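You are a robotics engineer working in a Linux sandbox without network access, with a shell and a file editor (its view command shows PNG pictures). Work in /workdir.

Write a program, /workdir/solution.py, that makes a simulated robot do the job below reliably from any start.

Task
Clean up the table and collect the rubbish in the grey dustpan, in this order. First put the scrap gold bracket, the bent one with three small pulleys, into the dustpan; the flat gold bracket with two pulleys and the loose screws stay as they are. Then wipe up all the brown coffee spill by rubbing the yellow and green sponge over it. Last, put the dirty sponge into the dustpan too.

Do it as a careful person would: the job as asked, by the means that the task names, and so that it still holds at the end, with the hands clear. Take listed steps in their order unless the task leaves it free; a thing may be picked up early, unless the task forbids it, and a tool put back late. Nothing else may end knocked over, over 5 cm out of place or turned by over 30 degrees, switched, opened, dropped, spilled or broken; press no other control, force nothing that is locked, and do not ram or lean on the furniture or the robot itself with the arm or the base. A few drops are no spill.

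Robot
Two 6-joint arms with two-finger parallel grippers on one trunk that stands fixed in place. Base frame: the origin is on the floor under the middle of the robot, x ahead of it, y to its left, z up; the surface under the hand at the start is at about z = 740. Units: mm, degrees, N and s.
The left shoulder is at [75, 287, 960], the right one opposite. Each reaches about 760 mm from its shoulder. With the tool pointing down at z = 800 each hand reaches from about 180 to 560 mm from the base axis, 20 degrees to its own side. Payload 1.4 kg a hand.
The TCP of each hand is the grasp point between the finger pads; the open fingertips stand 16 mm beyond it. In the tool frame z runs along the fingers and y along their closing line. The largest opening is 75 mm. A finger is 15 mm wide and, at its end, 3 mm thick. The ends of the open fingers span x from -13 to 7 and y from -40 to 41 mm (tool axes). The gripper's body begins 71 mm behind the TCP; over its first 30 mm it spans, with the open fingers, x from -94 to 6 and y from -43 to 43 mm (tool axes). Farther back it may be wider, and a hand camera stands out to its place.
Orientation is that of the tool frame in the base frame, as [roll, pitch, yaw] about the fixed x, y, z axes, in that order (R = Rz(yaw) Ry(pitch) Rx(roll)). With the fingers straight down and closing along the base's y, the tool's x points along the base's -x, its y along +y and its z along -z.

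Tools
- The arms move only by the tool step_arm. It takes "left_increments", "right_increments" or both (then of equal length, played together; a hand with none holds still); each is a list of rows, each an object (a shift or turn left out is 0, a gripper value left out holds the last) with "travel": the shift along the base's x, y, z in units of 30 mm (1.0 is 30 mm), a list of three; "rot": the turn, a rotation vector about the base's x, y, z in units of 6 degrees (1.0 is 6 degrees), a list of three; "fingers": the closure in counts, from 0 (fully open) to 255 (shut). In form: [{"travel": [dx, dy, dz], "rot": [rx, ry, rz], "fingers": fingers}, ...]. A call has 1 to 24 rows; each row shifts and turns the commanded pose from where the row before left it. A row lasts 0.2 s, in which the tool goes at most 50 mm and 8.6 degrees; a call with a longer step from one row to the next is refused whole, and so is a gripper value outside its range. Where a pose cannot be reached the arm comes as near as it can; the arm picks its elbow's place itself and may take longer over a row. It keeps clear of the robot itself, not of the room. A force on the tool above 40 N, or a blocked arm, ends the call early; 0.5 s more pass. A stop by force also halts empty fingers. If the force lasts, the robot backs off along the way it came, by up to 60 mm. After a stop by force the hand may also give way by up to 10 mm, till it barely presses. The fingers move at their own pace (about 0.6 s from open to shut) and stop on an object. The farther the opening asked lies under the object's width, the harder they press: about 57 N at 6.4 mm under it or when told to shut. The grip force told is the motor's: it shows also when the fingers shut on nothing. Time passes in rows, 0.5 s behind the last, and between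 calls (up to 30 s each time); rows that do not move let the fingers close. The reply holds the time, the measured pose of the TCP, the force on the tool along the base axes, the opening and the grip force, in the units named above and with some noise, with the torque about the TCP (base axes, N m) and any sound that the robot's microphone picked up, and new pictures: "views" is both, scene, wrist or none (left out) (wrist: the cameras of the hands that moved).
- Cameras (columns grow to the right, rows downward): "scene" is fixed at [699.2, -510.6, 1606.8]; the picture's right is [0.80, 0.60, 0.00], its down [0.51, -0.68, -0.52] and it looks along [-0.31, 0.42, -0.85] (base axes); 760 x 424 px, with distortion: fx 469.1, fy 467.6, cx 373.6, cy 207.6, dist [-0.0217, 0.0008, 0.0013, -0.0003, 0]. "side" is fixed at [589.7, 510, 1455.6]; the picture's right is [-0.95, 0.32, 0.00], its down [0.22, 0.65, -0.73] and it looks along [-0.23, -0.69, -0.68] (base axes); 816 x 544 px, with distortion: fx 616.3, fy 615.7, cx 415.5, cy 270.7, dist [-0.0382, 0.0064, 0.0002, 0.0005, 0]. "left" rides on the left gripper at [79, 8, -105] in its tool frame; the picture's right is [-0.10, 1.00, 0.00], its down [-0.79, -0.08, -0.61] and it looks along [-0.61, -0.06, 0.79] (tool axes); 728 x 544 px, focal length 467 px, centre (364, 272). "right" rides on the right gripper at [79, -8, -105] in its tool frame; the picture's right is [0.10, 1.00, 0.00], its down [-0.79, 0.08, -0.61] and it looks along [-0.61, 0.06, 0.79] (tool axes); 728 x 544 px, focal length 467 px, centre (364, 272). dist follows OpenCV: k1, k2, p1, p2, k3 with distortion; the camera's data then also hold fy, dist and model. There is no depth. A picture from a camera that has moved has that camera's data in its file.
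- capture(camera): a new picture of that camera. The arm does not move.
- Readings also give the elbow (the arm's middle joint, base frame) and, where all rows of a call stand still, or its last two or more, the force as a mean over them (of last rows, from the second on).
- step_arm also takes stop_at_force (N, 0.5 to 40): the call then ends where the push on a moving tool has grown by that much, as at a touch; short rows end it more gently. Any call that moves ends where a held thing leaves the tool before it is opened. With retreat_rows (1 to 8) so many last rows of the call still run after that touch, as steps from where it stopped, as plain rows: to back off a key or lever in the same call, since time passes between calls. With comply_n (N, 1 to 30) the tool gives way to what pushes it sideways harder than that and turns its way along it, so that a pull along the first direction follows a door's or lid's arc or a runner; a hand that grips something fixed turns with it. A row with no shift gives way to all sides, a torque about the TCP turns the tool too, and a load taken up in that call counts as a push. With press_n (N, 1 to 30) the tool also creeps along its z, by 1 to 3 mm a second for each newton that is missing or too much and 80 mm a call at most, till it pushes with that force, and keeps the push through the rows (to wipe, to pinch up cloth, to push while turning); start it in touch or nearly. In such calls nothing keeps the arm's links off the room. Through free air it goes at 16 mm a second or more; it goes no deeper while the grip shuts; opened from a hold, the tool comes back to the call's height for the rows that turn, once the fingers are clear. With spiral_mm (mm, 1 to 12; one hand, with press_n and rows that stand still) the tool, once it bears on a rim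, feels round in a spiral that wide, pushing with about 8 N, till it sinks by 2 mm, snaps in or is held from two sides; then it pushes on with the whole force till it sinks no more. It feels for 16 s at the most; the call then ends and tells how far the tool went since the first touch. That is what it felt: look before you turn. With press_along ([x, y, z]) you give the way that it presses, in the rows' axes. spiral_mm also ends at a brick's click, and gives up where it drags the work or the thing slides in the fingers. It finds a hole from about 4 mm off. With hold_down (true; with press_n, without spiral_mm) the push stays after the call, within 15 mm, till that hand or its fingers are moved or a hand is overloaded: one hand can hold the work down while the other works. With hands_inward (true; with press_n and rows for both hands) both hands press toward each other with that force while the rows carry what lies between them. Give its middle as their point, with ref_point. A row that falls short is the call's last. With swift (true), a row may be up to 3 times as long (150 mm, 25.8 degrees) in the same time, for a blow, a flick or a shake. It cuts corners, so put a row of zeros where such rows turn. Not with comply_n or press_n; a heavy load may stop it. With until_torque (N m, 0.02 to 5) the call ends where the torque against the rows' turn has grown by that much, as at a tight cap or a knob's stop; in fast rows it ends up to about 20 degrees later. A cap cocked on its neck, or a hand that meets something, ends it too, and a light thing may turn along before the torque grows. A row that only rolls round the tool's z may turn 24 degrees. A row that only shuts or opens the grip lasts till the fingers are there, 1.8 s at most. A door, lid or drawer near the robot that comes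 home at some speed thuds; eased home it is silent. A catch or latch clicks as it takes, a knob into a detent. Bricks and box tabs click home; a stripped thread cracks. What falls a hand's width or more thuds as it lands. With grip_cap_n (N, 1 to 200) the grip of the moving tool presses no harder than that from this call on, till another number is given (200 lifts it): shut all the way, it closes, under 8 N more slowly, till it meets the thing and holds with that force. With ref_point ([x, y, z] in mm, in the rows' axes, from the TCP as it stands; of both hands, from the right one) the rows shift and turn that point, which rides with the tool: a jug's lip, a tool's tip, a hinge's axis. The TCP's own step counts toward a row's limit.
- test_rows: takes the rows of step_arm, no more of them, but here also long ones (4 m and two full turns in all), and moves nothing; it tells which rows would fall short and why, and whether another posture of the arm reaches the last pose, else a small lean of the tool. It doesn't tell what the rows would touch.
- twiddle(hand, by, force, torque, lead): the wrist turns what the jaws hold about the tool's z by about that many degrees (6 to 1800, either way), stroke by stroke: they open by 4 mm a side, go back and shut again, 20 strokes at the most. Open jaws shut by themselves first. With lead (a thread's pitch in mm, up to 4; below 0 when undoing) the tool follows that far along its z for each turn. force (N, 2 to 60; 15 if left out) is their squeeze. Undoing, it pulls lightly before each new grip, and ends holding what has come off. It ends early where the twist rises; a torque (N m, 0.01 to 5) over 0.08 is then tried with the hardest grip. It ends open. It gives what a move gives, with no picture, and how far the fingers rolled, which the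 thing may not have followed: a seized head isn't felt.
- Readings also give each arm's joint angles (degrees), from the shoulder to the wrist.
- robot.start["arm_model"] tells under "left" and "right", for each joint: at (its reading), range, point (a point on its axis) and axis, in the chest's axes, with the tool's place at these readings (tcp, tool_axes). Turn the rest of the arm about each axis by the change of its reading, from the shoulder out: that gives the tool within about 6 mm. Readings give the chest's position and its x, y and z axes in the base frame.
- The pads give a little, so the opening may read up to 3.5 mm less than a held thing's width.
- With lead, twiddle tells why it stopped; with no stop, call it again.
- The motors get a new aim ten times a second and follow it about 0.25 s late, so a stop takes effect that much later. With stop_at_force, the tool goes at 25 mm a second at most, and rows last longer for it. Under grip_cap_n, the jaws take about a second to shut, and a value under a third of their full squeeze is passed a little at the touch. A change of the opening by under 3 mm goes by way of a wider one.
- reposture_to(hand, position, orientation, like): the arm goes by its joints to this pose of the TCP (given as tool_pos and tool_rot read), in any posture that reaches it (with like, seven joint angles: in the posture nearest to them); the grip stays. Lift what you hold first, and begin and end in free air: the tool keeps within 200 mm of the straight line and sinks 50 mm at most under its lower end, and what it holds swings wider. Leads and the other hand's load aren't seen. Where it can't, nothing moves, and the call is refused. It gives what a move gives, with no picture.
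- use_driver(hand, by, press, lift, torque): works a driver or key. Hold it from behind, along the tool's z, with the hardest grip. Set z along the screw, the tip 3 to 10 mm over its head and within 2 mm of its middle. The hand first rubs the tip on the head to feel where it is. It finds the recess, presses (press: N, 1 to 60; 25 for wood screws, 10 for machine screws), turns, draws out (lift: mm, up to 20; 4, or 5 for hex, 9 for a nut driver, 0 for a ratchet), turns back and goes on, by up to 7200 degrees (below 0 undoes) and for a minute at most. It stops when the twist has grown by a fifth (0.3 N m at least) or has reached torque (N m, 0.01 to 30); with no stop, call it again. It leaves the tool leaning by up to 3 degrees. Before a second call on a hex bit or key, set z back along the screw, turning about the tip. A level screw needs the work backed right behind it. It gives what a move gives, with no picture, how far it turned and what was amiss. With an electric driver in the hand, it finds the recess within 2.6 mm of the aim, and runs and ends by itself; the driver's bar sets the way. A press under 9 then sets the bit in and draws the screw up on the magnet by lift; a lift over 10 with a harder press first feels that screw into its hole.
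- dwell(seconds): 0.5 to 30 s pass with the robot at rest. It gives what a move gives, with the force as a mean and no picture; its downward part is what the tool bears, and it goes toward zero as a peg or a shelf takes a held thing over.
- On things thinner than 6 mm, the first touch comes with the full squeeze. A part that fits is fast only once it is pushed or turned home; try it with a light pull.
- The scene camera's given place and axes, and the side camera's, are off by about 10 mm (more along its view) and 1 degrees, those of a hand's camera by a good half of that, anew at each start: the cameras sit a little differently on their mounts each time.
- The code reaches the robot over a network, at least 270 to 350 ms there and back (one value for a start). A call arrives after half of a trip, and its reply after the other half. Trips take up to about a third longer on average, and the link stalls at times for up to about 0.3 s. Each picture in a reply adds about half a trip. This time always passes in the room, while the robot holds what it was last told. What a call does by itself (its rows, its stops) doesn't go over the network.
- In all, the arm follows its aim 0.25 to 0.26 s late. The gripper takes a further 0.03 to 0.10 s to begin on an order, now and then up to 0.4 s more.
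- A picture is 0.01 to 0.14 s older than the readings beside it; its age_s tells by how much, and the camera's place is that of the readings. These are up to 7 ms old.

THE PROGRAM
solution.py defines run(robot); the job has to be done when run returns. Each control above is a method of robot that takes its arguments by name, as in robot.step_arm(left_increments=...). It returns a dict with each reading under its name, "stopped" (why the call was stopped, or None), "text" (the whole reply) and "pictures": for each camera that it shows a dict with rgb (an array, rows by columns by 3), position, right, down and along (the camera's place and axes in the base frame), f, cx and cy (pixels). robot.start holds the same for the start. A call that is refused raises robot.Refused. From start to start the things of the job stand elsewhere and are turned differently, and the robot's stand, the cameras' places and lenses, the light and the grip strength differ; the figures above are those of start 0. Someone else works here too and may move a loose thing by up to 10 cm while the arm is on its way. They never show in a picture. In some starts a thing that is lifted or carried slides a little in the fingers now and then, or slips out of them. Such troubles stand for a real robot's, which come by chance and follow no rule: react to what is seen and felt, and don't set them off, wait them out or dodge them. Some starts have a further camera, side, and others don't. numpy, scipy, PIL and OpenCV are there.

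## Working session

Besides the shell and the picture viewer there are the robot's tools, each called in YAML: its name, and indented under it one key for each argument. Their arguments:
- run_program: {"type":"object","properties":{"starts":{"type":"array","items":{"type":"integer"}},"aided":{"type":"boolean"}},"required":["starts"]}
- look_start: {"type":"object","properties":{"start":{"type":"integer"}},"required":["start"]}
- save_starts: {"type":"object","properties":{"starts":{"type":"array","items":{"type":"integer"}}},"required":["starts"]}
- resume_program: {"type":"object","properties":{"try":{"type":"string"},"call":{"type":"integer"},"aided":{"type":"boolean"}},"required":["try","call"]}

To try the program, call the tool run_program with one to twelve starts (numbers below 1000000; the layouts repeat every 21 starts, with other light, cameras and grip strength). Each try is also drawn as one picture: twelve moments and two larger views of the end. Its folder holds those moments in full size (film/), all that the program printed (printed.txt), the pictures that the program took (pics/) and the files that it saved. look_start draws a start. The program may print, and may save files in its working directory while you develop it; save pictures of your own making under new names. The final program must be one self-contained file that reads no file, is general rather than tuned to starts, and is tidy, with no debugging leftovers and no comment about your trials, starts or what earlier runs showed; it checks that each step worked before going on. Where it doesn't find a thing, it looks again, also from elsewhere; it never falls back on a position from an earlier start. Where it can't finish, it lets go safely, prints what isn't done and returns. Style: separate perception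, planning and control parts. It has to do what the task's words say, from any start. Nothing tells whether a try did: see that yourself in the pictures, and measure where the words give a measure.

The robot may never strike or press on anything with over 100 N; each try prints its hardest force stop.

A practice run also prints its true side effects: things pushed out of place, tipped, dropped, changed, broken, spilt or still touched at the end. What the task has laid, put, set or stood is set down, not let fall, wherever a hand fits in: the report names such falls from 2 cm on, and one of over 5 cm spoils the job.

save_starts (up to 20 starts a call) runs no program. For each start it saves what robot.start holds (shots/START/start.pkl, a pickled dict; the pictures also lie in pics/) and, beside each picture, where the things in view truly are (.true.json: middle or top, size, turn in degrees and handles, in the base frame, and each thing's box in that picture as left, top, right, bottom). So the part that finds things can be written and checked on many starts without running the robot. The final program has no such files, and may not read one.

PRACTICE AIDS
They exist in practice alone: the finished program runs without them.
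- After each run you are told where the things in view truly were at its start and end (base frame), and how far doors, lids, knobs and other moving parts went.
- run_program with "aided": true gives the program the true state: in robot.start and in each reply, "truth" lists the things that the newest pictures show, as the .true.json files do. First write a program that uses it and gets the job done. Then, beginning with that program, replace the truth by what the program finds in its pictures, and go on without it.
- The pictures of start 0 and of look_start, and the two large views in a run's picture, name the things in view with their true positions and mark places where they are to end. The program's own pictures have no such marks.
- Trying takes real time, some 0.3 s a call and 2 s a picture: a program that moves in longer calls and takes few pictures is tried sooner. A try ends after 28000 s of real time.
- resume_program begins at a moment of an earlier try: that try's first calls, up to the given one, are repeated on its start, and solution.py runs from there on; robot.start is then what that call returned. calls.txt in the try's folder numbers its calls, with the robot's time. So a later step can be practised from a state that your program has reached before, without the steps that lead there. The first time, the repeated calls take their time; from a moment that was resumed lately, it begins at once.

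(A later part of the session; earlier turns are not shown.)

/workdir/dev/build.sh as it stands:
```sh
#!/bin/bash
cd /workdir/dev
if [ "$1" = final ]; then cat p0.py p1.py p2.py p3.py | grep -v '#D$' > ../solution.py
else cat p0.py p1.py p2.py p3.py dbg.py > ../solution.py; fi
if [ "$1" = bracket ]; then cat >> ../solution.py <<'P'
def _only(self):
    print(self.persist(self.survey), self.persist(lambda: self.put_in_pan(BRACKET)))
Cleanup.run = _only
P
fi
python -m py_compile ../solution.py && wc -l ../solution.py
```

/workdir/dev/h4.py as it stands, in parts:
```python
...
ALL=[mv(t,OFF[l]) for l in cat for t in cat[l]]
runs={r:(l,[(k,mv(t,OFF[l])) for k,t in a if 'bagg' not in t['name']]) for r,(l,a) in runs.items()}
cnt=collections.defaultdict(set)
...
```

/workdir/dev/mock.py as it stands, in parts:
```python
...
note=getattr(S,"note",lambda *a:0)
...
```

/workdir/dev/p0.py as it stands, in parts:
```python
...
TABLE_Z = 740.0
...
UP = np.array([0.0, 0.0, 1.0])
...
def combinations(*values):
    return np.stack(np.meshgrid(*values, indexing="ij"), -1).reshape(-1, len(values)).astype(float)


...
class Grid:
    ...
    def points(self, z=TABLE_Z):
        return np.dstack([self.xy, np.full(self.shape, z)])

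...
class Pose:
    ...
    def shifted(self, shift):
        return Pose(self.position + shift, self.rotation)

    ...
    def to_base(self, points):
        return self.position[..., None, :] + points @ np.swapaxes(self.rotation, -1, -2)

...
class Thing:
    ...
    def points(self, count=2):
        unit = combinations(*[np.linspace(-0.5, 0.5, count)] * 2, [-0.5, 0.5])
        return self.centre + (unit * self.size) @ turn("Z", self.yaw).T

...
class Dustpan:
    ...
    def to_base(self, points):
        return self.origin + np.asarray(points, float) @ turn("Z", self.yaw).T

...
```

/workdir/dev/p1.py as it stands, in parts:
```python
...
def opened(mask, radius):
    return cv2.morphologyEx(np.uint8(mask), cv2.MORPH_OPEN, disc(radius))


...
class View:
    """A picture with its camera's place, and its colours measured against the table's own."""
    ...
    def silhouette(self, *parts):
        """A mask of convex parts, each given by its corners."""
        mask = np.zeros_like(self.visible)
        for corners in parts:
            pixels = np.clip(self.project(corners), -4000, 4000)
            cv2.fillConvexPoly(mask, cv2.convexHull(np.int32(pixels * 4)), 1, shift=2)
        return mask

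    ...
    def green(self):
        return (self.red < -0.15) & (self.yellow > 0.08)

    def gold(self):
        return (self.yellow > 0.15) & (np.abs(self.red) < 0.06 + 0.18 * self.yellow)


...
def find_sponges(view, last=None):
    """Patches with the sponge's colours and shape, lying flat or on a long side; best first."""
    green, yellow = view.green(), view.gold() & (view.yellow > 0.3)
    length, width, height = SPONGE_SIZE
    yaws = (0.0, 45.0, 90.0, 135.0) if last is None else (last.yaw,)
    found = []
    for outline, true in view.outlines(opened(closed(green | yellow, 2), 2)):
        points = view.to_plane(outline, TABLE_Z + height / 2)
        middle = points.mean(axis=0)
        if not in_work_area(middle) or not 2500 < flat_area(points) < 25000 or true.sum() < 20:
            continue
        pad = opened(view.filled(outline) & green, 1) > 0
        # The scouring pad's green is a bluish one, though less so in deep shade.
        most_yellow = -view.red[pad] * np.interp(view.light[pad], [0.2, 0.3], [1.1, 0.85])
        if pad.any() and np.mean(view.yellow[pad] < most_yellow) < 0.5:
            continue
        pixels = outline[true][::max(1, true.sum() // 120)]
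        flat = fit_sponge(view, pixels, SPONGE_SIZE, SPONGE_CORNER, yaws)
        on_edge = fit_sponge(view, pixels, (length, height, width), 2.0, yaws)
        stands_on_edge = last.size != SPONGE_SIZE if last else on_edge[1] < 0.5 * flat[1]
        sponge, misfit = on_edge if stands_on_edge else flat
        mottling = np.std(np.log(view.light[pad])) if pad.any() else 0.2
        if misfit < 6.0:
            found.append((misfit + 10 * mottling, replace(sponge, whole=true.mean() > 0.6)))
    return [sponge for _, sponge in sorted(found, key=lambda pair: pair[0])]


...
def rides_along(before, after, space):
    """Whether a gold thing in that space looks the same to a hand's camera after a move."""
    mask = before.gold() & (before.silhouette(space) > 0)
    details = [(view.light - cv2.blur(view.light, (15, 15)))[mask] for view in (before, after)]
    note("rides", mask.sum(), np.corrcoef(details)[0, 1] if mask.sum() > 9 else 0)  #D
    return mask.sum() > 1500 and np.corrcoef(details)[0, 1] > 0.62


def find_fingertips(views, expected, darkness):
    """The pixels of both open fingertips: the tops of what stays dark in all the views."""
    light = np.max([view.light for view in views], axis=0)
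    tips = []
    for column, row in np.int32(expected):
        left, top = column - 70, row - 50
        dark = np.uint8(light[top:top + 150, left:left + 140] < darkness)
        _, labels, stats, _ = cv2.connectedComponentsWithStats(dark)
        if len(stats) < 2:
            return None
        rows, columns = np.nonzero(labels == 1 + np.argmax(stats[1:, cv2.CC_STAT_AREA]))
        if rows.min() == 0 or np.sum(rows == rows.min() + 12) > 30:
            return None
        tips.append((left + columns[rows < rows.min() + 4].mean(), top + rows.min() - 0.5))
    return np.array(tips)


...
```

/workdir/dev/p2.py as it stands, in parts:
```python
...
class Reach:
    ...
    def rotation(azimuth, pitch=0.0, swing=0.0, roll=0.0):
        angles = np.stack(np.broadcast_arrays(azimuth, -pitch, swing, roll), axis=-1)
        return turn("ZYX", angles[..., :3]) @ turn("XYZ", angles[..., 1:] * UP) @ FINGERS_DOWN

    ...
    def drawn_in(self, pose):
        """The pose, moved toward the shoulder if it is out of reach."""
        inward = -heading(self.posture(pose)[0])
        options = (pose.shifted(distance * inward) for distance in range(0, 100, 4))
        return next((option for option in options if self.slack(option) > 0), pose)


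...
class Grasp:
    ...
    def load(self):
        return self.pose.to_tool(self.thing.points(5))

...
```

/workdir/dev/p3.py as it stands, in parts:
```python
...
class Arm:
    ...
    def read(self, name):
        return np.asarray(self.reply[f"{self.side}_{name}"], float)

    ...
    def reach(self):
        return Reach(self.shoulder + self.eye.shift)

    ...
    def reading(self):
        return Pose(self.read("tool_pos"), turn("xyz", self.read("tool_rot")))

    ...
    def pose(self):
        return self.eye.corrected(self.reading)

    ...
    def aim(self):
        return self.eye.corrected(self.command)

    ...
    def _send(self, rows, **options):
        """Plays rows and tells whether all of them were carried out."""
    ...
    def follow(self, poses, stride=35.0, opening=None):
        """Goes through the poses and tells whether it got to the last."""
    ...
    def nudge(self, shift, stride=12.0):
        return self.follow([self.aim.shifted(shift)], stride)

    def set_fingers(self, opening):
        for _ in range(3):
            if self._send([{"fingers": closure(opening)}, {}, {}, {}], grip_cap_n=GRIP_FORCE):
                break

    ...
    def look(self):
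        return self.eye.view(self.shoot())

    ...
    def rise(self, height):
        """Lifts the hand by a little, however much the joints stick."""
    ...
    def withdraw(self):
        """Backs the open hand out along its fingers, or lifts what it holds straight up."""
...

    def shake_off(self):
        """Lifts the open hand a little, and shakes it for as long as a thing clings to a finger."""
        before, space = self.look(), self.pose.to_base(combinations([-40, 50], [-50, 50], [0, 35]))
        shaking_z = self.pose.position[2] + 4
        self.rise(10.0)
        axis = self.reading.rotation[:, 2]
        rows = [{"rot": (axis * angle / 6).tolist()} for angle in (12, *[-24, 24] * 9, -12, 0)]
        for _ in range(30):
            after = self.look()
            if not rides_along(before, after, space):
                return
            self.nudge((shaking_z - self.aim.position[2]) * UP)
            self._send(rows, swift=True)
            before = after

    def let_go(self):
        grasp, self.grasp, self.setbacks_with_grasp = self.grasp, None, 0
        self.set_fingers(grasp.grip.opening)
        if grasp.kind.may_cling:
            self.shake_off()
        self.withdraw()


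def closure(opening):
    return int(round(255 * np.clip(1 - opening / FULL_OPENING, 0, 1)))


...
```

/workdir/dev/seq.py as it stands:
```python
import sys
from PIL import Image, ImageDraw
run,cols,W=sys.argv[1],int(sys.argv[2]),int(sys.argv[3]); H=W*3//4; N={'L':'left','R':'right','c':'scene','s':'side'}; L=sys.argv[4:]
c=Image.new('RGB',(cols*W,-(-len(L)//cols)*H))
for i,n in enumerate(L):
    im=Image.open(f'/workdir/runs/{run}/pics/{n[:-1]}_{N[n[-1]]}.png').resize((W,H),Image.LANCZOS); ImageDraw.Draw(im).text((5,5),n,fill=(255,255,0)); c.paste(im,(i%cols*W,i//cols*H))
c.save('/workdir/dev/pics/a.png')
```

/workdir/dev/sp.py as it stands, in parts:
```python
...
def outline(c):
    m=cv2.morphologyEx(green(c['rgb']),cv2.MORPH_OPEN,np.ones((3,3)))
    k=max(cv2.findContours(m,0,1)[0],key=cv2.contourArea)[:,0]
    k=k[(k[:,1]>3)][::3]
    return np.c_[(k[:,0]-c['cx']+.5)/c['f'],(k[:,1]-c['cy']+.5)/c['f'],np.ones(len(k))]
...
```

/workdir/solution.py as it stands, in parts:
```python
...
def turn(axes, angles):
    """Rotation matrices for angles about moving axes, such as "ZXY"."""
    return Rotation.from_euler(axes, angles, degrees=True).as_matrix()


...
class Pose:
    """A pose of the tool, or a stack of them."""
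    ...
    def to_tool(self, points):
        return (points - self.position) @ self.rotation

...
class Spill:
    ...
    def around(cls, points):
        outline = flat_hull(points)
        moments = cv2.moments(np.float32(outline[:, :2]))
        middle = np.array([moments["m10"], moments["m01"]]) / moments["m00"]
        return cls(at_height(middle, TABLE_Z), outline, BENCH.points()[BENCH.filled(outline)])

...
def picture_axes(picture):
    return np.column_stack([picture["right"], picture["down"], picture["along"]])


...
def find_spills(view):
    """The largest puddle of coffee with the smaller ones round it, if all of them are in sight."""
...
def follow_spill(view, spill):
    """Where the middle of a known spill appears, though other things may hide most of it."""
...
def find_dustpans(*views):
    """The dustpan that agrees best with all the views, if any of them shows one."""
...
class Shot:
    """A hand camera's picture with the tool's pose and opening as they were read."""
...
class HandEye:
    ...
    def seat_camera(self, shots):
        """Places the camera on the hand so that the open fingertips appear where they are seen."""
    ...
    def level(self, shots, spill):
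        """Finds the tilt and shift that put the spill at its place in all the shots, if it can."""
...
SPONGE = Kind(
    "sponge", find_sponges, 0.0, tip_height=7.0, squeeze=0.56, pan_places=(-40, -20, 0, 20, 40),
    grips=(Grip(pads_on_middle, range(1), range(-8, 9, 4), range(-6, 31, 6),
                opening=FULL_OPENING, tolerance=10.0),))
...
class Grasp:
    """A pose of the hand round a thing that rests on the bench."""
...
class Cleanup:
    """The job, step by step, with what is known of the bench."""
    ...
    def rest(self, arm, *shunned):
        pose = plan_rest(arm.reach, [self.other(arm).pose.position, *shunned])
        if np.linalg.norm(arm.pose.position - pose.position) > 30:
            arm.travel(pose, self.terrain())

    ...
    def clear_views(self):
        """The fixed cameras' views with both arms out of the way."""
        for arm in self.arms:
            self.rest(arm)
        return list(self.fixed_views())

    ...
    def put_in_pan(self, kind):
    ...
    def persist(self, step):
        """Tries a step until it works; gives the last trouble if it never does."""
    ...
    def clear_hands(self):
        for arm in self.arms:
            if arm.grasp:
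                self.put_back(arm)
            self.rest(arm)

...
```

```bash
cd /workdir/dev; ls ../runs/090_start202/pics | tr '\n' ' '; echo; sed -n 160,180p ../runs/090_start202/calls.txt | cut -c1-200; ls ../runs/091_start202 ../runs/091_start202/pics | tr '\n' ' '; ls ../runs/*/log.pkl | tr '\n' ' '
```

```text
000_left.json 000_left.png 000_right.json 000_right.png 000_scene.json 000_scene.png 000_side.json 000_side.png 001_side.json 001_side.png 002_side.json 002_side.png 006_left.json 006_left.png 008_left.json 008_left.png 011_left.json 011_left.png 014_left.json 014_left.png 018_right.json 018_right.png 021_right.json 021_right.png 023_right.json 023_right.png 026_right.json 026_right.png 029_side.json 029_side.png 030_scene.json 030_scene.png 031_side.json 031_side.png 032_scene.json 032_scene.png 033_side.json 033_side.png 036_right.json 036_right.png 037_side.json 037_side.png 038_scene.json 038_scene.png 042_right.json 042_right.png 055_right.json 055_right.png 063_right.json 063_right.png 065_right.json 065_right.png 067_side.json 067_side.png 068_scene.json 068_scene.png 070_side.json 070_side.png 071_scene.json 071_scene.png 074_right.json 074_right.png 091_right.json 091_right.png 095_right.json 095_right.png 097_side.json 097_side.png 098_scene.json 098_scene.png 100_right.json 100_right.png 101_side.json 101_side.png 105_left.json 105_left.png 106_side.json 106_side.png 107_scene.json 107_scene.png 111_left.json 111_left.png 124_left.json 124_left.png 130_left.json 130_left.png 131_side.json 131_side.png 132_scene.json 132_scene.png 134_left.json 134_left.png 171_left.json 171_left.png 172_side.json 172_side.png 173_scene.json 173_scene.png 175_right.json 175_right.png 177_right.json 177_right.png 180_right.json 180_right.png 183_side.json 183_side.png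 184_scene.json 184_scene.png 186_left.json 186_left.png 202_side.json 202_side.png 203_scene.json 203_scene.png 206_right.json 206_right.png 209_side.json 209_side.png 210_scene.json 210_scene.png 213_right.json 213_right.png 215_right.json 215_right.png 218_right.json 218_right.png 220_right.json 220_right.png 223_left.json 223_left.png 228_right.json 228_right.png 229_side.json 229_side.png 230_scene.json 230_scene.png 234_left.json 234_left.png 238_left.json 238_left.png 252_left.json 252_left.png 255_side.json 255_side.png 257_left.json 257_left.png 258_side.json 258_side.png 261_left.json 261_left.png 277_left.json 277_left.png 279_side.json 279_side.png 282_left.json 282_left.png 283_side.json 283_side.png 286_left.json 286_left.png 301_left.json 301_left.png 303_side.json 303_side.png 305_left.json 305_left.png 306_side.json 306_side.png 310_left.json 310_left.png 324_left.json 324_left.png 331_left.json 331_left.png 333_left.json 333_left.png 348_side.json 348_side.png 353_right.json 353_right.png 354_side.json 354_side.png 355_scene.json 355_scene.png 358_right.json 358_right.png 371_right.json 371_right.png 373_side.json 373_side.png 378_left.json 378_left.png 379_side.json 379_side.png 380_scene.json 380_scene.png 384_right.json 384_right.png 387_right.json 387_right.png 401_right.json 401_right.png 403_side.json 403_side.png 407_left.json 407_left.png 408_side.json 408_side.png 409_scene.json 409_scene.png 413_right.json 413_right.png 416_right.json 416_right.png 429_right.json 429_right.png 432_side.json 432_side.png 436_left.json 436_left.png 437_side.json 437_side.png 438_scene.json 438_scene.png 442_right.json 442_right.png 445_right.json 445_right.png 458_right.json 458_right.png 461_side.json 461_side.png 465_left.json 465_left.png 466_side.json 466_side.png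 467_scene.json 467_scene.png 471_right.json 471_right.png 474_right.json 474_right.png 487_right.json 487_right.png 
160 265.3 s step_arm
161 266.3 s step_arm
162 267.3 s step_arm
163 268.4 s step_arm
164 269.4 s step_arm
165 270.4 s step_arm
166 271.4 s step_arm
167 272.4 s step_arm
168 273.4 s step_arm
169 274.4 s step_arm
170 275.4 s step_arm
171 276.5 s step_arm
172 278.3 s step_arm
173 279.9 s step_arm
174 280.2 s capture
175 280.7 s capture
176 284.7 s step_arm
177 290.2 s step_arm
178 291.2 s step_arm
179 296.8 s step_arm
180 297.1 s capture
../runs/091_start202: calls.txt film film.png pics printed.txt solution.py  ../runs/091_start202/pics: 205_left.json 205_left.png 206_left.json 206_left.png 207_left.json 207_left.png 208_left.json 208_left.png 209_left.json 209_left.png 210_left.json 210_left.png ../runs/003_start0/log.pkl ../runs/004_start0/log.pkl ../runs/004_start21/log.pkl ../runs/005_start18/log.pkl ../runs/005_start8/log.pkl ../runs/006_start21/log.pkl ../runs/007_start0/log.pkl ../runs/007_start21/log.pkl ../runs/008_start10/log.pkl ../runs/008_start11/log.pkl ../runs/008_start17/log.pkl ../runs/008_start2/log.pkl ../runs/009_start0/log.pkl ../runs/009_start2/log.pkl ../runs/009_start3/log.pkl ../runs/009_start7/log.pkl ../runs/011_start0/log.pkl ../runs/011_start18/log.pkl ../runs/011_start7/log.pkl ../runs/012_start0/log.pkl ../runs/012_start18/log.pkl ../runs/012_start3/log.pkl ../runs/012_start8/log.pkl ../runs/012_start9/log.pkl ../runs/013_start1/log.pkl ../runs/013_start12/log.pkl ../runs/013_start13/log.pkl ../runs/013_start14/log.pkl ../runs/013_start19/log.pkl ../runs/013_start2/log.pkl ../runs/013_start20/log.pkl ../runs/013_start4/log.pkl ../runs/013_start5/log.pkl ../runs/013_start6/log.pkl ../runs/014_start43/log.pkl ../runs/014_start44/log.pkl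 ../runs/014_start46/log.pkl ../runs/014_start47/log.pkl ../runs/014_start48/log.pkl ../runs/014_start49/log.pkl ../runs/015_start43/log.pkl ../runs/015_start44/log.pkl ../runs/015_start46/log.pkl ../runs/015_start47/log.pkl ../runs/016_start0/log.pkl ../runs/016_start18/log.pkl ../runs/016_start46/log.pkl ../runs/016_start8/log.pkl ../runs/017_start0/log.pkl ../runs/017_start18/log.pkl ../runs/017_start44/log.pkl ../runs/017_start46/log.pkl ../runs/018_start18/log.pkl ../runs/018_start19/log.pkl ../runs/018_start20/log.pkl ../runs/018_start46/log.pkl ../runs/018_start8/log.pkl ../runs/021_start1/log.pkl ../runs/021_start25/log.pkl ../runs/021_start29/log.pkl ../runs/021_start4/log.pkl ../runs/022_start52/log.pkl ../runs/022_start53/log.pkl ../runs/022_start54/log.pkl ../runs/022_start55/log.pkl ../runs/022_start56/log.pkl ../runs/022_start57/log.pkl ../runs/023_start57/log.pkl ../runs/023_start58/log.pkl ../runs/023_start59/log.pkl ../runs/023_start60/log.pkl ../runs/023_start61/log.pkl ../runs/023_start62/log.pkl ../runs/024_start57/log.pkl ../runs/024_start59/log.pkl ../runs/024_start61/log.pkl ../runs/025_start59/log.pkl ../runs/025_start63/log.pkl ../runs/025_start64/log.pkl ../runs/025_start65/log.pkl ../runs/025_start66/log.pkl ../runs/025_start68/log.pkl ../runs/029_start66/log.pkl ../runs/029_start67/log.pkl ../runs/029_start69/log.pkl ../runs/029_start70/log.pkl ../runs/029_start71/log.pkl ../runs/029_start72/log.pkl ../runs/029_start73/log.pkl ../runs/029_start74/log.pkl ../runs/032_start25/log.pkl ../runs/032_start29/log.pkl ../runs/032_start4/log.pkl ../runs/032_start46/log.pkl ../runs/032_start67/log.pkl ../runs/043_start25/log.pkl ../runs/043_start4/log.pkl ../runs/043_start46/log.pkl ../runs/043_start67/log.pkl ../runs/044_start50/log.pkl ../runs/045_start66/log.pkl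 ../runs/045_start70/log.pkl ../runs/045_start73/log.pkl ../runs/045_start75/log.pkl ../runs/045_start76/log.pkl ../runs/045_start77/log.pkl ../runs/045_start79/log.pkl ../runs/045_start81/log.pkl ../runs/045_start83/log.pkl ../runs/049_start76/log.pkl ../runs/049_start78/log.pkl ../runs/049_start80/log.pkl ../runs/049_start82/log.pkl ../runs/049_start84/log.pkl ../runs/049_start85/log.pkl ../runs/049_start88/log.pkl ../runs/049_start92/log.pkl ../runs/051_start86/log.pkl ../runs/051_start87/log.pkl ../runs/051_start89/log.pkl ../runs/051_start90/log.pkl ../runs/051_start91/log.pkl ../runs/051_start93/log.pkl ../runs/051_start94/log.pkl ../runs/051_start95/log.pkl ../runs/052_start1000/log.pkl ../runs/052_start1001/log.pkl ../runs/052_start1002/log.pkl ../runs/052_start1003/log.pkl ../runs/052_start1004/log.pkl ../runs/052_start1005/log.pkl ../runs/052_start1006/log.pkl ../runs/052_start1007/log.pkl ../runs/052_start1008/log.pkl ../runs/052_start1009/log.pkl ../runs/052_start1012/log.pkl ../runs/052_start1016/log.pkl ../runs/053_start20001/log.pkl ../runs/053_start20002/log.pkl ../runs/053_start20003/log.pkl ../runs/053_start20005/log.pkl ../runs/053_start20013/log.pkl ../runs/054_start20002/log.pkl ../runs/054_start20005/log.pkl ../runs/055_start100/log.pkl ../runs/055_start101/log.pkl ../runs/055_start102/log.pkl ../runs/055_start103/log.pkl ../runs/055_start104/log.pkl ../runs/055_start105/log.pkl ../runs/055_start106/log.pkl ../runs/055_start107/log.pkl ../runs/055_start96/log.pkl ../runs/055_start97/log.pkl ../runs/055_start98/log.pkl ../runs/055_start99/log.pkl ../runs/060_start113/log.pkl ../runs/060_start20000/log.pkl ../runs/060_start20021/log.pkl ../runs/060_start20042/log.pkl ../runs/060_start20063/log.pkl ../runs/060_start20084/log.pkl ../runs/060_start20105/log.pkl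 ../runs/060_start20126/log.pkl ../runs/061_start119/log.pkl ../runs/061_start20006/log.pkl ../runs/061_start77/log.pkl ../runs/061_start98/log.pkl ../runs/062_start119/log.pkl ../runs/063_start98/log.pkl ../runs/064_start77/log.pkl ../runs/065_start119/log.pkl ../runs/066_start98/log.pkl ../runs/067_start77/log.pkl ../runs/068_start120/log.pkl ../runs/068_start121/log.pkl ../runs/068_start122/log.pkl ../runs/068_start123/log.pkl ../runs/068_start124/log.pkl ../runs/068_start125/log.pkl ../runs/068_start126/log.pkl ../runs/068_start127/log.pkl ../runs/068_start128/log.pkl ../runs/068_start129/log.pkl ../runs/068_start130/log.pkl ../runs/068_start131/log.pkl ../runs/072_start145/log.pkl ../runs/073_start145/log.pkl ../runs/074_start145/log.pkl ../runs/075_start145/log.pkl ../runs/077_start145/log.pkl ../runs/088_start197/log.pkl ../runs/089_start197/log.pkl ../runs/089_start20147/log.pkl ../runs/089_start20168/log.pkl ../runs/089_start20189/log.pkl ../runs/089_start20210/log.pkl ../runs/089_start20231/log.pkl ../runs/089_start20252/log.pkl ../runs/089_start20273/log.pkl ../runs/089_start20294/log.pkl ../runs/089_start20315/log.pkl 
```

```bash
cd /workdir/dev; python seq.py 091_start202 3 480 205L 206L 207L 208L 209L 210L; cat ../runs/091_start202/printed.txt | cut -c1-250; cat lib.py | head -40
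```

```text
start [363.7, 81.3, 769.3] [-170.5, 8.1, -149.0] w 36.4 8.8  [([376.0, 92.0, 756.0], 773.0)]
open [362.6, 82.0, 769.3]  w 74.7 0.1  [([376.0, 92.0, 756.0], 772.0)]
up [356.0, 86.7, 776.3]  w 74.7 0.0  [([373.0, 94.0, 758.0], 775.0)]
up [355.2, 86.5, 792.2]  w 74.7 0.0  [([369.0, 92.0, 762.0], 783.0)]
up [355.5, 86.3, 806.8]  w 74.7 0.0  [([371.0, 89.0, 772.0], 799.0)]
up [355.8, 86.5, 822.4]  w 74.7 0.1  [([371.0, 88.0, 786.0], 814.0)]
import os
def note(*a):
    if os.environ.get('V'): print('  #',*a)
exec(''.join(open(f'/workdir/dev/p{i}.py').read() for i in range(4)))
from mont import load,mont
import pickle,glob,time
np.set_printoptions(precision=1,suppress=True,linewidth=200)
def loadlog(run):
    L=pickle.load(open(f'/workdir/runs/{run}/log.pkl','rb'))
    for _,o in L:
        for c in o['pictures'].values(): c['rgb']=cv2.imdecode(c['rgb'],1)
    return L
def shot(o,h): return Shot(o['pictures'][h],Pose(np.array(o[h+'_tool_pos']),turn('xyz',o[h+'_tool_rot'])),o[h+'_width'])
```

View /workdir/dev/pics/a.png

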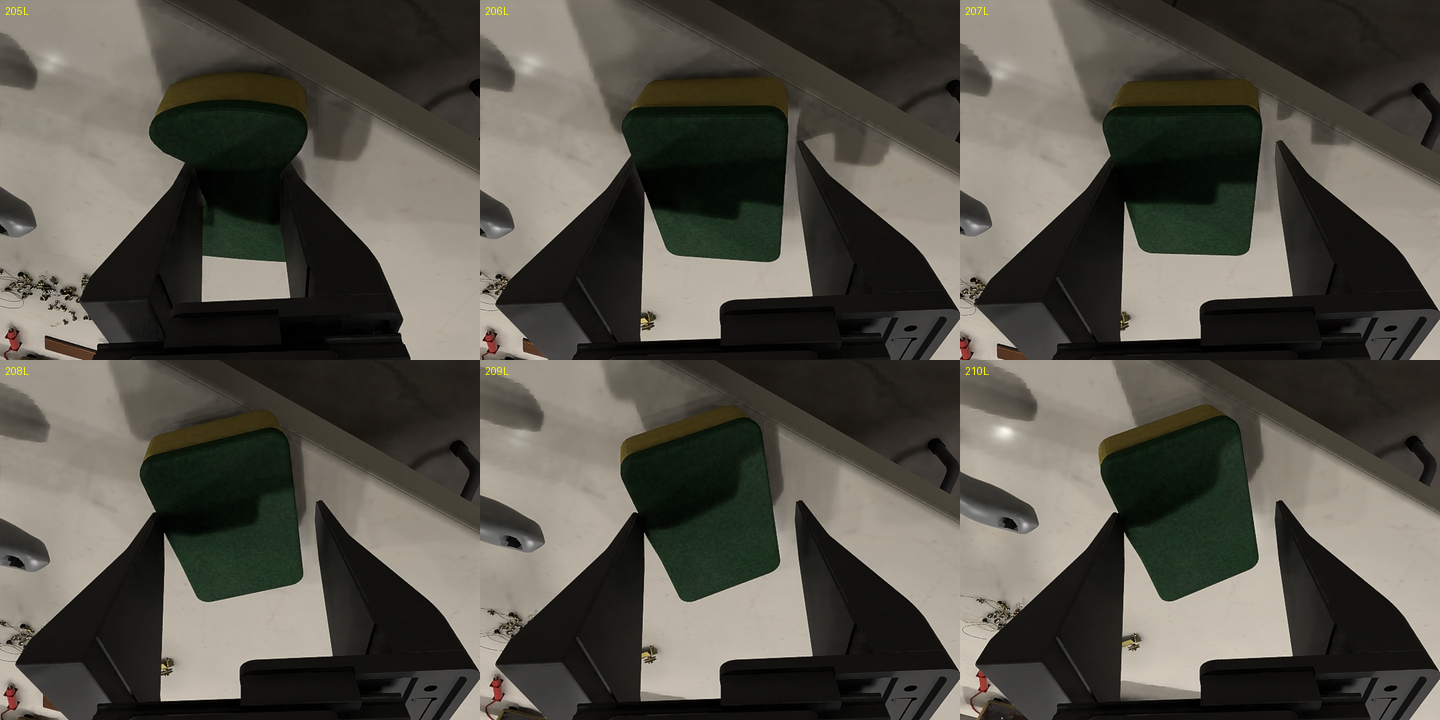

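```bash
cd /workdir/dev; cat > h2.py <<'E'
from rp import *
import json,sys
from PIL import Image
RUN='090_start202'
def pic(n,c,run=RUN):
    j=json.load(open(f'../runs/{run}/pics/{n}_{c}.json')); j['rgb']=np.array(Image.open(f'../runs/{run}/pics/{n}_{c}.png').convert('RGB')); return j
A=lambda p:np.array([p['right'],p['down'],p['along']]).T
if __name__=='__main__':
    print(json.load(open(f'../runs/{RUN}/pics/252_left.json')))
    ms=[]
    for n in range(206,211):
        p=pic(n,'left','091_start202'); v=View(p,p['position'],A(p)); ms.append((v.green()|v.gold()))
    for a,b in zip(ms,ms[1:]): print(a.sum(),(a&b).sum()/(a|b).sum())
E
python h2.py; python seq.py 090_start202 4 360 234L 238L 252L 277L 324L 358R 371R 429R; ls ../shots | tr '\n' ' '
```

```text
{'position': [425.3, 55.6, 810.5], 'right': [-0.723, 0.6822, -0.1086], 'down': [0.1446, 0.3032, 0.9419], 'along': [0.6756, 0.6653, -0.3178], 'f': 467.3, 'cx': 364.0, 'cy': 272.0, 'age_s': 0.045}
60950 0.837009061096346
57245 0.6952608760651816
56151 0.8473715298287064
53315 0.9150603724178062
0 1 10 11 12 13 14 15 16 17 18 19 2 20 21 22 23 24 25 26 27 28 29 3 30 31 32 33 34 35 36 37 38 39 4 5 6 7 8 9 
```

View /workdir/dev/pics/a.png

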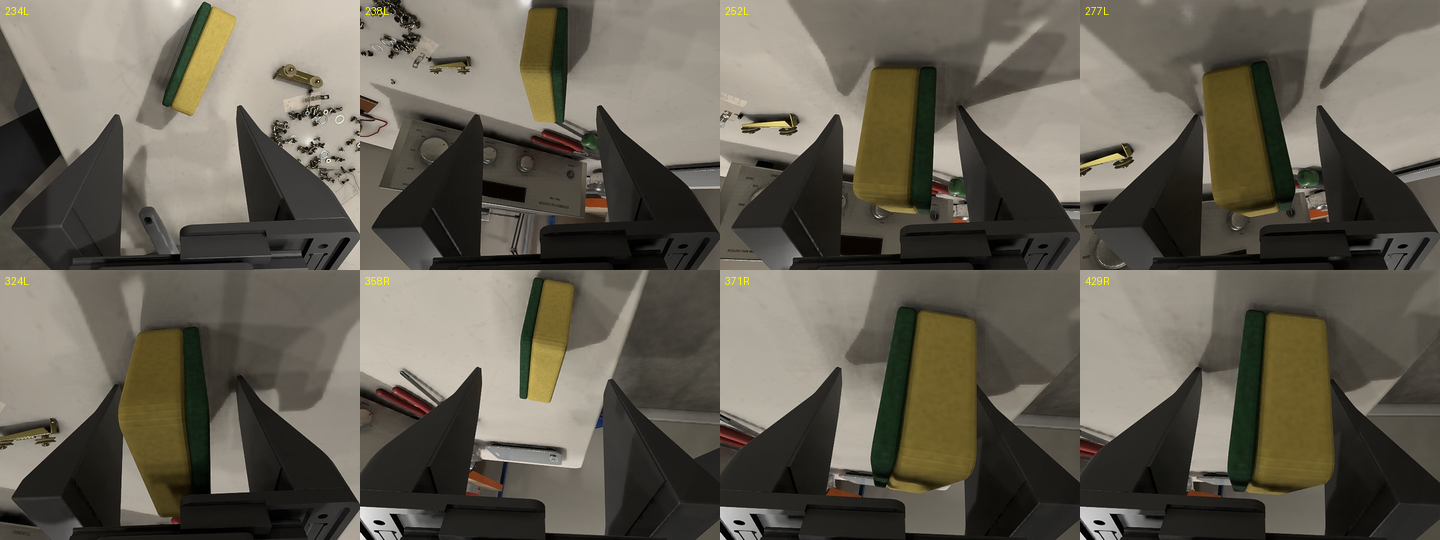

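save_starts:
  starts: [202]

```text
shots/202: start.pkl, pics/000_scene.true.json, pics/000_right.true.json, pics/000_left.true.json, pics/000_side.true.json
```

```bash
cd /workdir/dev; python - <<'E'
import re
p=open('p1.py').read()
p=p.replace('''    """Patches with the sponge's colours and shape, lying flat or on a long side; best first."""
    green, yellow = view.green(), view.gold() & (view.yellow > 0.3)
''','''    """Patches with the sponge's colours and shape, lying flat or on a long side; best first.

    A camera that is hardly higher than the sponge can only confirm where it was last seen.
    """
    green, yellow = view.green(), view.gold() & (view.yellow > 0.3)
    if last and view.origin[2] - TABLE_Z < 1.75 * last.size[2]:
        covered = view.silhouette(last.points()) & view.visible
        return [last] if cv2.mean(np.uint8(green | yellow), covered)[0] > 0.3 else []
''')
p=p.replace('''def find_fingertips(''','''def dangles(before, after):
    """Whether the sponge or the bracket keeps its place in a hand's picture as the hand moves."""
    first, second = (opened(view.green() | view.gold(), 2) & view.visible
                     for view in (before, after))
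    moved = np.linalg.norm(after.origin - before.origin)
    note("dangles", moved, first.sum(), np.sum(first & second) / max(np.sum(first | second), 1))  #D
    return moved > 12 and np.sum(first & second) > max(0.87 * np.sum(first | second), 1500)


def find_fingertips(''')
open('p1.py','w').write(p)
p=open('p3.py').read()
old=p[p.index('    def shake_off(self):'):p.index('def closure(opening):')]
new='''    def shake(self):
        axis = self.reading.rotation[:, 2]
        angles = (12, *[-24, 24] * 9, -12, 0)
        self._send([{"rot": (axis * angle / 6).tolist()} for angle in angles], swift=True)

    def shake_off(self):
        """Lifts the open hand a little, and shakes it for as long as a thing is hooked on it."""
        before, space = self.look(), self.pose.to_base(combinations([-40, 50], [-50, 50], [0, 35]))
        shaking_z = self.pose.position[2] + 4
        self.rise(10.0)
        for _ in range(30):
            after = self.look()
            if not rides_along(before, after, space):
                return
            self.nudge((shaking_z - self.aim.position[2]) * UP)
            self.shake()
            before = after

    def leave(self):
        """Takes the open hand away; whatever comes along is brought back and shaken off."""
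        release = self.aim
        for _ in range(6):
            self.withdraw()
            before = self.look()
            self.follow([self.reach.drawn_in(self.aim.shifted(20 * UP))], stride=8.0)
            if not dangles(before, self.look()):
                return
            print("DANGLES")  #D
            self.follow([release], stride=8.0)
            self.shake()
        self.withdraw()

    def let_go(self):
        grasp, self.grasp, self.setbacks_with_grasp = self.grasp, None, 0
        self.set_fingers(grasp.grip.opening)
        if grasp.kind.may_hook:
            self.shake_off()
        self.leave()


'''
p=p.replace(old,new).replace('may_cling','may_hook')
open('p3.py','w').write(p)
p=open('p2.py').read(); open('p2.py','w').write(p.replace('may_cling','may_hook'))
E
./build.sh; cat mk.sh; grep -n "may_cling\|may_hook" *.py | cut -c1-120
```

```text
1952 ../solution.py
#!/bin/bash
cd /workdir/dev; printf '%s\n' "$@" | OMP_NUM_THREADS=1 xargs -P2 -I{} sh -c 'python mock.py {} 2>&1 | uniq -c | sed "s,^ *1 ,,;s,^ *,," | cut -c1-150 | sed "s/Done: the bracket.*/DONE/" | tr "\n" "|" > /tmp/mk_{}.txt; echo >> /tmp/mk_{}.txt'; for a in "$@"; do cat /tmp/mk_$a.txt; done
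rm -rf /tmp/mock*
p2.py:52:    may_hook: bool = False
p2.py:63:    may_hook=True)
p3.py:226:        if grasp.kind.may_hook:
p3.py:413:        lead, snag = np.zeros(3), kind.may_hook * self.terrain().snag(grasp.thing)
```

```bash
cd /workdir/dev; ./build.sh; cat >> ../solution.py <<'P'
def _only(self):
    arm = self.arms[0]
    arm.grasp = Grasp(SPONGE, SPONGE.grips[0], None, arm.pose)
    arm.let_go()
    arm.look(); print(arm.pose.position, _TRUTH['sponge'])
    self.rest(arm)
Cleanup.run = _only
P
```

```text
1952 ../solution.py
```

resume_program:
  try: "090_start202"
  call: 171
  aided: true

```text
start 202: the program ran to its end; ended at 305 s after 17 calls; force stops 0; side effects: none; picture: runs/095_start202/film.png
truly, at the start (base frame, mm): three pulley bracket middle [604.0, -140.0, 753.0], turned 94.0 degrees; dustpan middle [445.0, -232.0, 772.0], turned -90.0 degrees; sponge middle [428.0, 301.0, 756.0]; dial cord pulley middle [603.0, -146.0, 747.0], turned to -0.0 degrees (shut 0.0, open 360.0); dial cord pulley middle [604.0, -162.0, 744.0], turned to 0.0 degrees (shut 0.0, open 360.0); dial cord pulley middle [613.0, -142.0, 756.0], turned to -0.0 degrees (shut 0.0, open 360.0)
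truly, at the end (base frame, mm): three pulley bracket middle [505.0, -186.0, 756.0], turned 88.0 degrees; dustpan middle [437.0, -156.0, 772.0], turned -85.0 degrees; sponge middle [368.0, 92.0, 756.0]; dial cord pulley middle [496.0, -207.0, 751.0], turned to -0.9 degrees (shut 0.0, open 360.0); dial cord pulley middle [512.0, -189.0, 751.0], turned to -900.0 degrees (shut 0.0, open 360.0); cross screwdriver middle [605.0, 360.0, 755.0], turned -82.0 degrees; parts scale tare button middle [414.0, 645.0, 759.0], slid to -0.0 (shut 0.0, open 2.0); sorting tray middle [628.0, -335.0, 750.0], turned -90.0 degrees
truly, parts that move: dial cord pulley turns from 0 (shut) to 360 (open) degrees: -0 at the start, -0 to -0 on the way, -0 at the end; dial cord pulley turns from 0 (shut) to 360 (open) degrees: 0 at the start, 0 to 0 on the way, 0 at the end; dial cord pulley turns from 0 (shut) to 360 (open) degrees: -0 at the start, -0 to -0 on the way, -0 at the end; dial cord pulley turns from 0 (shut) to 360 (open) degrees: -0 at the start, -0 to -0 on the way, -0 at the end; dial cord pulley turns from 0 (shut) to 360 (open) degrees: -0 at the start, -0 to -0 on the way, -0 at the end; dial cord pulley turns from 0 (shut) to 360 (open) degrees: -900 at the start, -900 to -900 on the way, -900 at the end; dial cord pulley turns from 0 (shut) to 360 (open) degrees: -0.9 at the start, -0.9 to -0.9 on the way, -0.9 at the end; parts scale tare button slides from 0 (shut) to 2 (open) mm: -0 at the start, -0 to -0 on the way, -0 at the end
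DANGLES
[347.9  89.3 833.9] {'name': 'sponge', 'centre': [368.0, 92.0, 756.0], 'corners': [[422.0, 86.0, 769.0], [394.0, 139.0, 769.0], [314.0, 98.0, 757.0], [342.0, 45.0, 769.0]], 'top_z': 772.0}
```

```bash
cd /workdir/dev; cut -c1-170 ../runs/095_start202/trace.txt; ls ../runs/095_start202/pics | grep png | tr '\n' ' '; python seq.py 095_start202 4 360 $(ls ../runs/095_start202/pics | grep left.png | tail -5 | head -4 | sed 's/_left.png/L/')
```

```text
2 l t 280.1 n 4 p [361.5  82.8 769.3] e [-2.1  1.4  0. ] [0.3 0.4 0.1] f [-0.6  0.6  1.4] w 74.7 0.1 sl 114  
3 l t 282.4 n 7 p [347.5  88.5 812.4] e [-7.2  4.  -7.6] [ 1.1  1.7 -0.2] f [ 1.9 -0.4 -2.7] w 74.7 0.1 sl 113  
4 l t 283.4 n 1 p [347.5  88.5 812.4] e [-7.2  4.  -7.6] [ 1.1  1.7 -0.2] f [ 0.6 -0.2 -2.7] w 74.7 0.1 sl 113  
5 l t 285.0 n 3 p [346.4  89.4 832.9] e [-8.3  4.9 -7.1] [ 1.2  1.7 -0.1] f [-0.5  0.2 -2.4] w 74.7 0.1 sl 113  
6 l t 286.0 n 1 p [346.5  89.3 832.9] e [-8.2  4.8 -7.1] [ 1.2  1.7 -0.1] f [ 0.   0.6 -2.7] w 74.7 0.0 sl 113  
# dangles 20.57 49162 0.98
7 l t 288.8 n 9 p [361.6  81.5 773.2] e [-2.   0.1  3.9] [0.2 0.4 0.1] f [-0.8 -0.6  1.8] w 74.7 0.0 sl 114  
8 l t 293.8 n 21 p [360.8  82.6 768.9] e [-2.8  1.2 -0.4] [ 0.6  0.5 -0.2] f [-2.2  2.  -0.3] w 74.7 0.1 sl 114  
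9 l t 296.1 n 7 p [348.1  89.2 813. ] e [-6.5  4.7 -7.4] [1.3 1.6 0.1] f [ 0.4  0.3 -4.2] w 74.7 0.1 sl 113  
10 l t 297.1 n 1 p [348.   89.2 812.9] e [-6.6  4.7 -7.5] [ 1.3  1.6 -0. ] f [ 1.4  0.1 -2.1] w 74.7 0.1 sl 113  
11 l t 298.7 n 3 p [347.8  89.4 833.8] e [-6.8  4.9 -6.6] [1.2 1.7 0.1] f [-0.6  1.4 -2.9] w 74.7 0.0 sl 113  
12 l t 299.7 n 1 p [347.8  89.3 833.8] e [-6.8  4.8 -6.6] [1.3 1.6 0.1] f [ 0.   0.8 -2.1] w 74.7 0.0 sl 113  
# dangles 20.9 41475 0.73
13 l t 300.9 n 1 p [347.9  89.3 833.9] e [-6.7  4.8 -6.5] [1.3 1.6 0.1] f [ 1.1  0.8 -2. ] w 74.7 0.2 sl 113  
14 l t 304.7 n 14 p [285.1 332.8 975.5] e [-4.8  2.8 -4.5] [ 1.2  1.1 -0. ] f [-0.4 -1.5 -2.2] w 74.7 0.0 sl 35  
206_side.png 207_scene.png 208_left.png 209_right.png 212_left.png 214_left.png 219_left.png 221_left.png 222_left.png 
```

View /workdir/dev/pics/a.png

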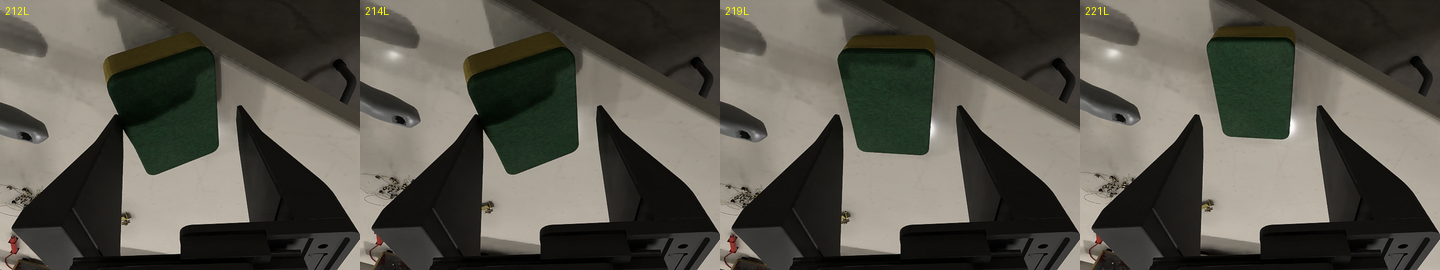

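```bash
cd /workdir/dev; python - <<'E'
p=open('p1.py').read()
old=p[p.index('def dangles('):p.index('def find_fingertips(')]
new='''def dangles(before, after, space):
    """Whether a green or gold patch in that space keeps its place in a moving hand's pictures."""
    zone, masks = before.silhouette(space) > 0, []
    for view in (before, after):
        _, labels = cv2.connectedComponents(opened(view.green() | view.gold(), 2) & view.visible)
        masks.append(np.isin(labels, labels[zone]) & (labels > 0))
    both, either = np.all(masks, axis=0).sum(), np.any(masks, axis=0).sum()
    note("dangles", np.linalg.norm(after.origin - before.origin), both, both / max(either, 1))  #D
    return np.linalg.norm(after.origin - before.origin) > 12 and both > max(0.86 * either, 1500)


'''
open('p1.py','w').write(p.replace(old,new))
p=open('p3.py').read()
p=p.replace('''            before = self.look()
            self.follow([self.reach.drawn_in(self.aim.shifted(20 * UP))], stride=8.0)
            if not dangles(before, self.look()):
''','''            before, gap = self.look(), self.pose.to_base(combinations([-15, 15], [-38, 38], [0, 25]))
            self.follow([self.reach.drawn_in(self.aim.shifted(20 * UP))], stride=8.0)
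            if not dangles(before, self.look(), gap):
''').replace('''            before, gap = self.look(), self.pose.to_base(combinations([-15, 15], [-38, 38], [0, 25]))
''','''            before = self.look()
            gap = self.pose.to_base(combinations([-15, 15], [-38, 38], [0, 25]))
''')
open('p3.py','w').write(p)
E
./build.sh; cat >> ../solution.py <<'P'
def _only(self):
    arm = self.arms[0]
    arm.grasp = Grasp(SPONGE, SPONGE.grips[0], None, arm.pose)
    arm.let_go()
    arm.look(); print(arm.pose.position, _TRUTH['sponge'])
    self.rest(arm)
Cleanup.run = _only
P
sed -n 180,200p ../runs/090_start202/calls.txt | tr '\n' ';'
```

```text
1955 ../solution.py
180 297.1 s capture;181 297.6 s capture;182 303.7 s step_arm;183 305.5 s step_arm;184 306.5 s step_arm;185 312.2 s step_arm;186 313.2 s step_arm;187 316.8 s step_arm;188 317.8 s step_arm;189 321.4 s step_arm;190 322.5 s step_arm;191 326.9 s step_arm;192 331.2 s step_arm;193 332.2 s step_arm;194 336.9 s step_arm;195 342.6 s step_arm;196 343.6 s step_arm;197 344.6 s step_arm;198 345.4 s capture;199 346.0 s capture;200 354.6 s step_arm;
```

resume_program:
  try: "090_start202"
  call: 171
  aided: true

```text
start 202: the program ran to its end; ended at 305 s after 17 calls; force stops 0; side effects: none; picture: runs/096_start202/film.png
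truly, at the start (base frame, mm): three pulley bracket middle [604.0, -140.0, 753.0], turned 94.0 degrees; dustpan middle [445.0, -232.0, 772.0], turned -90.0 degrees; sponge middle [428.0, 301.0, 756.0]; dial cord pulley middle [603.0, -146.0, 747.0], turned to -0.0 degrees (shut 0.0, open 360.0); dial cord pulley middle [604.0, -162.0, 744.0], turned to 0.0 degrees (shut 0.0, open 360.0); dial cord pulley middle [613.0, -142.0, 756.0], turned to -0.0 degrees (shut 0.0, open 360.0)
truly, at the end (base frame, mm): three pulley bracket middle [505.0, -186.0, 756.0], turned 88.0 degrees; dustpan middle [437.0, -156.0, 772.0], turned -85.0 degrees; sponge middle [366.0, 93.0, 756.0]; dial cord pulley middle [496.0, -207.0, 751.0], turned to -0.9 degrees (shut 0.0, open 360.0); dial cord pulley middle [512.0, -189.0, 751.0], turned to -900.0 degrees (shut 0.0, open 360.0); cross screwdriver middle [605.0, 360.0, 755.0], turned -82.0 degrees; parts scale tare button middle [414.0, 645.0, 759.0], slid to -0.0 (shut 0.0, open 2.0); sorting tray middle [628.0, -335.0, 750.0], turned -90.0 degrees
truly, parts that move: dial cord pulley turns from 0 (shut) to 360 (open) degrees: -0 at the start, -0 to -0 on the way, -0 at the end; dial cord pulley turns from 0 (shut) to 360 (open) degrees: 0 at the start, 0 to 0 on the way, 0 at the end; dial cord pulley turns from 0 (shut) to 360 (open) degrees: -0 at the start, -0 to -0 on the way, -0 at the end; dial cord pulley turns from 0 (shut) to 360 (open) degrees: -0 at the start, -0 to -0 on the way, -0 at the end; dial cord pulley turns from 0 (shut) to 360 (open) degrees: -0 at the start, -0 to -0 on the way, -0 at the end; dial cord pulley turns from 0 (shut) to 360 (open) degrees: -900 at the start, -900 to -900 on the way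, -900 at the end; dial cord pulley turns from 0 (shut) to 360 (open) degrees: -0.9 at the start, -0.9 to -0.9 on the way, -0.9 at the end; parts scale tare button slides from 0 (shut) to 2 (open) mm: -0 at the start, -0 to -0 on the way, -0 at the end
DANGLES
[347.2  89.7 834.9] {'name': 'sponge', 'centre': [366.0, 93.0, 756.0], 'corners': [[419.0, 85.0, 769.0], [393.0, 139.0, 757.0], [312.0, 100.0, 769.0], [338.0, 46.0, 743.0]], 'top_z': 772.0}
```

```bash
cd /workdir/dev; grep dangles ../runs/096_start202/trace.txt; cat > h3.py <<'E'
from h2 import *
st=pickle.load(open('../shots/202/start.pkl','rb')); r=R(); r.start=st; job=Cleanup(r)
def fv(n,name):
    p=pic(n,name); return View(p,job.camera_shifts[name]+p['position'],picture_axes(p))
def mkshot(arm,n,w=75.):
    p0=st['pictures'][arm.side]; ref=Pose(np.array(st[arm.side+'_tool_pos']),turn('xyz',st[arm.side+'_tool_rot']))
    M=ref.rotation.T@A(p0); c=ref.to_tool(np.array(p0['position'])); p=pic(n,arm.side); Rr=Rotation.from_matrix(A(p)@M.T).as_matrix()
    return Shot(p,Pose(np.array(p['position'])-Rr@c,Rr),w)
job.pan=find_dustpans(fv('001','side'))[0]; job.spill=find_spills(fv('002','side'))[0]
for arm,ns in zip(job.arms,(('006','008','011','014'),('018','021','023','026'))):
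    sh=[mkshot(arm,n) for n in ns]; arm.eye.seat_camera(sh); arm.eye.level(sh,job.spill)
for n,name in (('029','side'),('030','scene')): job.camera_shifts[name]+=job.spill.centre-follow_spill(fv(n,name),job.spill)
if __name__=='__main__':
    print('def _only(self):')
    for i,a in enumerate(job.arms):
        for k in ('mount','axes','white','tilt','shift'): print(f'    self.arms[{i}].eye.{k} = np.array({np.round(getattr(a.eye,k),4).tolist()})')
    print('    self.camera_shifts = {k: np.array(v) for k, v in',{k:v.tolist() for k,v in job.camera_shifts.items()},'.items()}')
    print(f'    self.spill = Spill.around(np.array({job.spill.outline.round(1).tolist()})); self.spill.dirt = self.spill.dirt[:0]')
    print('    self.pan = find_dustpans(*self.clear_views())[0]')
    print('    print(self.persist(lambda: self.put_in_pan(SPONGE))); self.clear_hands()')
    print('Cleanup.run = _only')
E
./build.sh; python h3.py >> ../solution.py; tail -16 ../solution.py | cut -c1-150
```

```text
# dangles 20.67 48409 0.99
# dangles 20.22 33031 0.75
1955 ../solution.py
def _only(self):
    self.arms[0].eye.mount = np.array([85.2847, 9.2094, -111.4474])
    self.arms[0].eye.axes = np.array([[-0.0961, -0.7885, -0.6075], [0.9954, -0.0756, -0.0593], [0.0008, -0.6103, 0.7921]])
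    self.arms[0].eye.white = np.array([1.0556999444961548, 1.0118000507354736, 0.9319999814033508])
    self.arms[0].eye.tilt = np.array([-2.7517, 1.9623, 0.227])
    self.arms[0].eye.shift = np.array([-11.7189, 20.7057, 0.0])
    self.arms[1].eye.mount = np.array([76.1747, -10.1482, -104.5423])
    self.arms[1].eye.axes = np.array([[0.098, -0.7882, -0.6076], [0.9952, 0.0778, 0.0596], [0.0003, -0.6106, 0.7921]])
    self.arms[1].eye.white = np.array([1.0497000217437744, 1.0119999647140503, 0.9381999969482422])
    self.arms[1].eye.tilt = np.array([-0.4009, 0.105, 0.083])
    self.arms[1].eye.shift = np.array([-24.976, 3.6532, 0.0])
    self.camera_shifts = {k: np.array(v) for k, v in {'side': [0.0, -1.4210854715202004e-14, 0.0], 'scene': [-17.0, -8.000000000000014, 0.0]} .items()
    self.spill = Spill.around(np.array([[453.4, -17.7, 740.0], [457.0, -14.8, 740.0], [462.2, -6.1, 740.0], [463.9, -3.2, 740.0], [469.0, 5.4, 740.0],
    self.pan = find_dustpans(*self.clear_views())[0]
    print(self.persist(lambda: self.put_in_pan(SPONGE))); self.clear_hands()
Cleanup.run = _only
```

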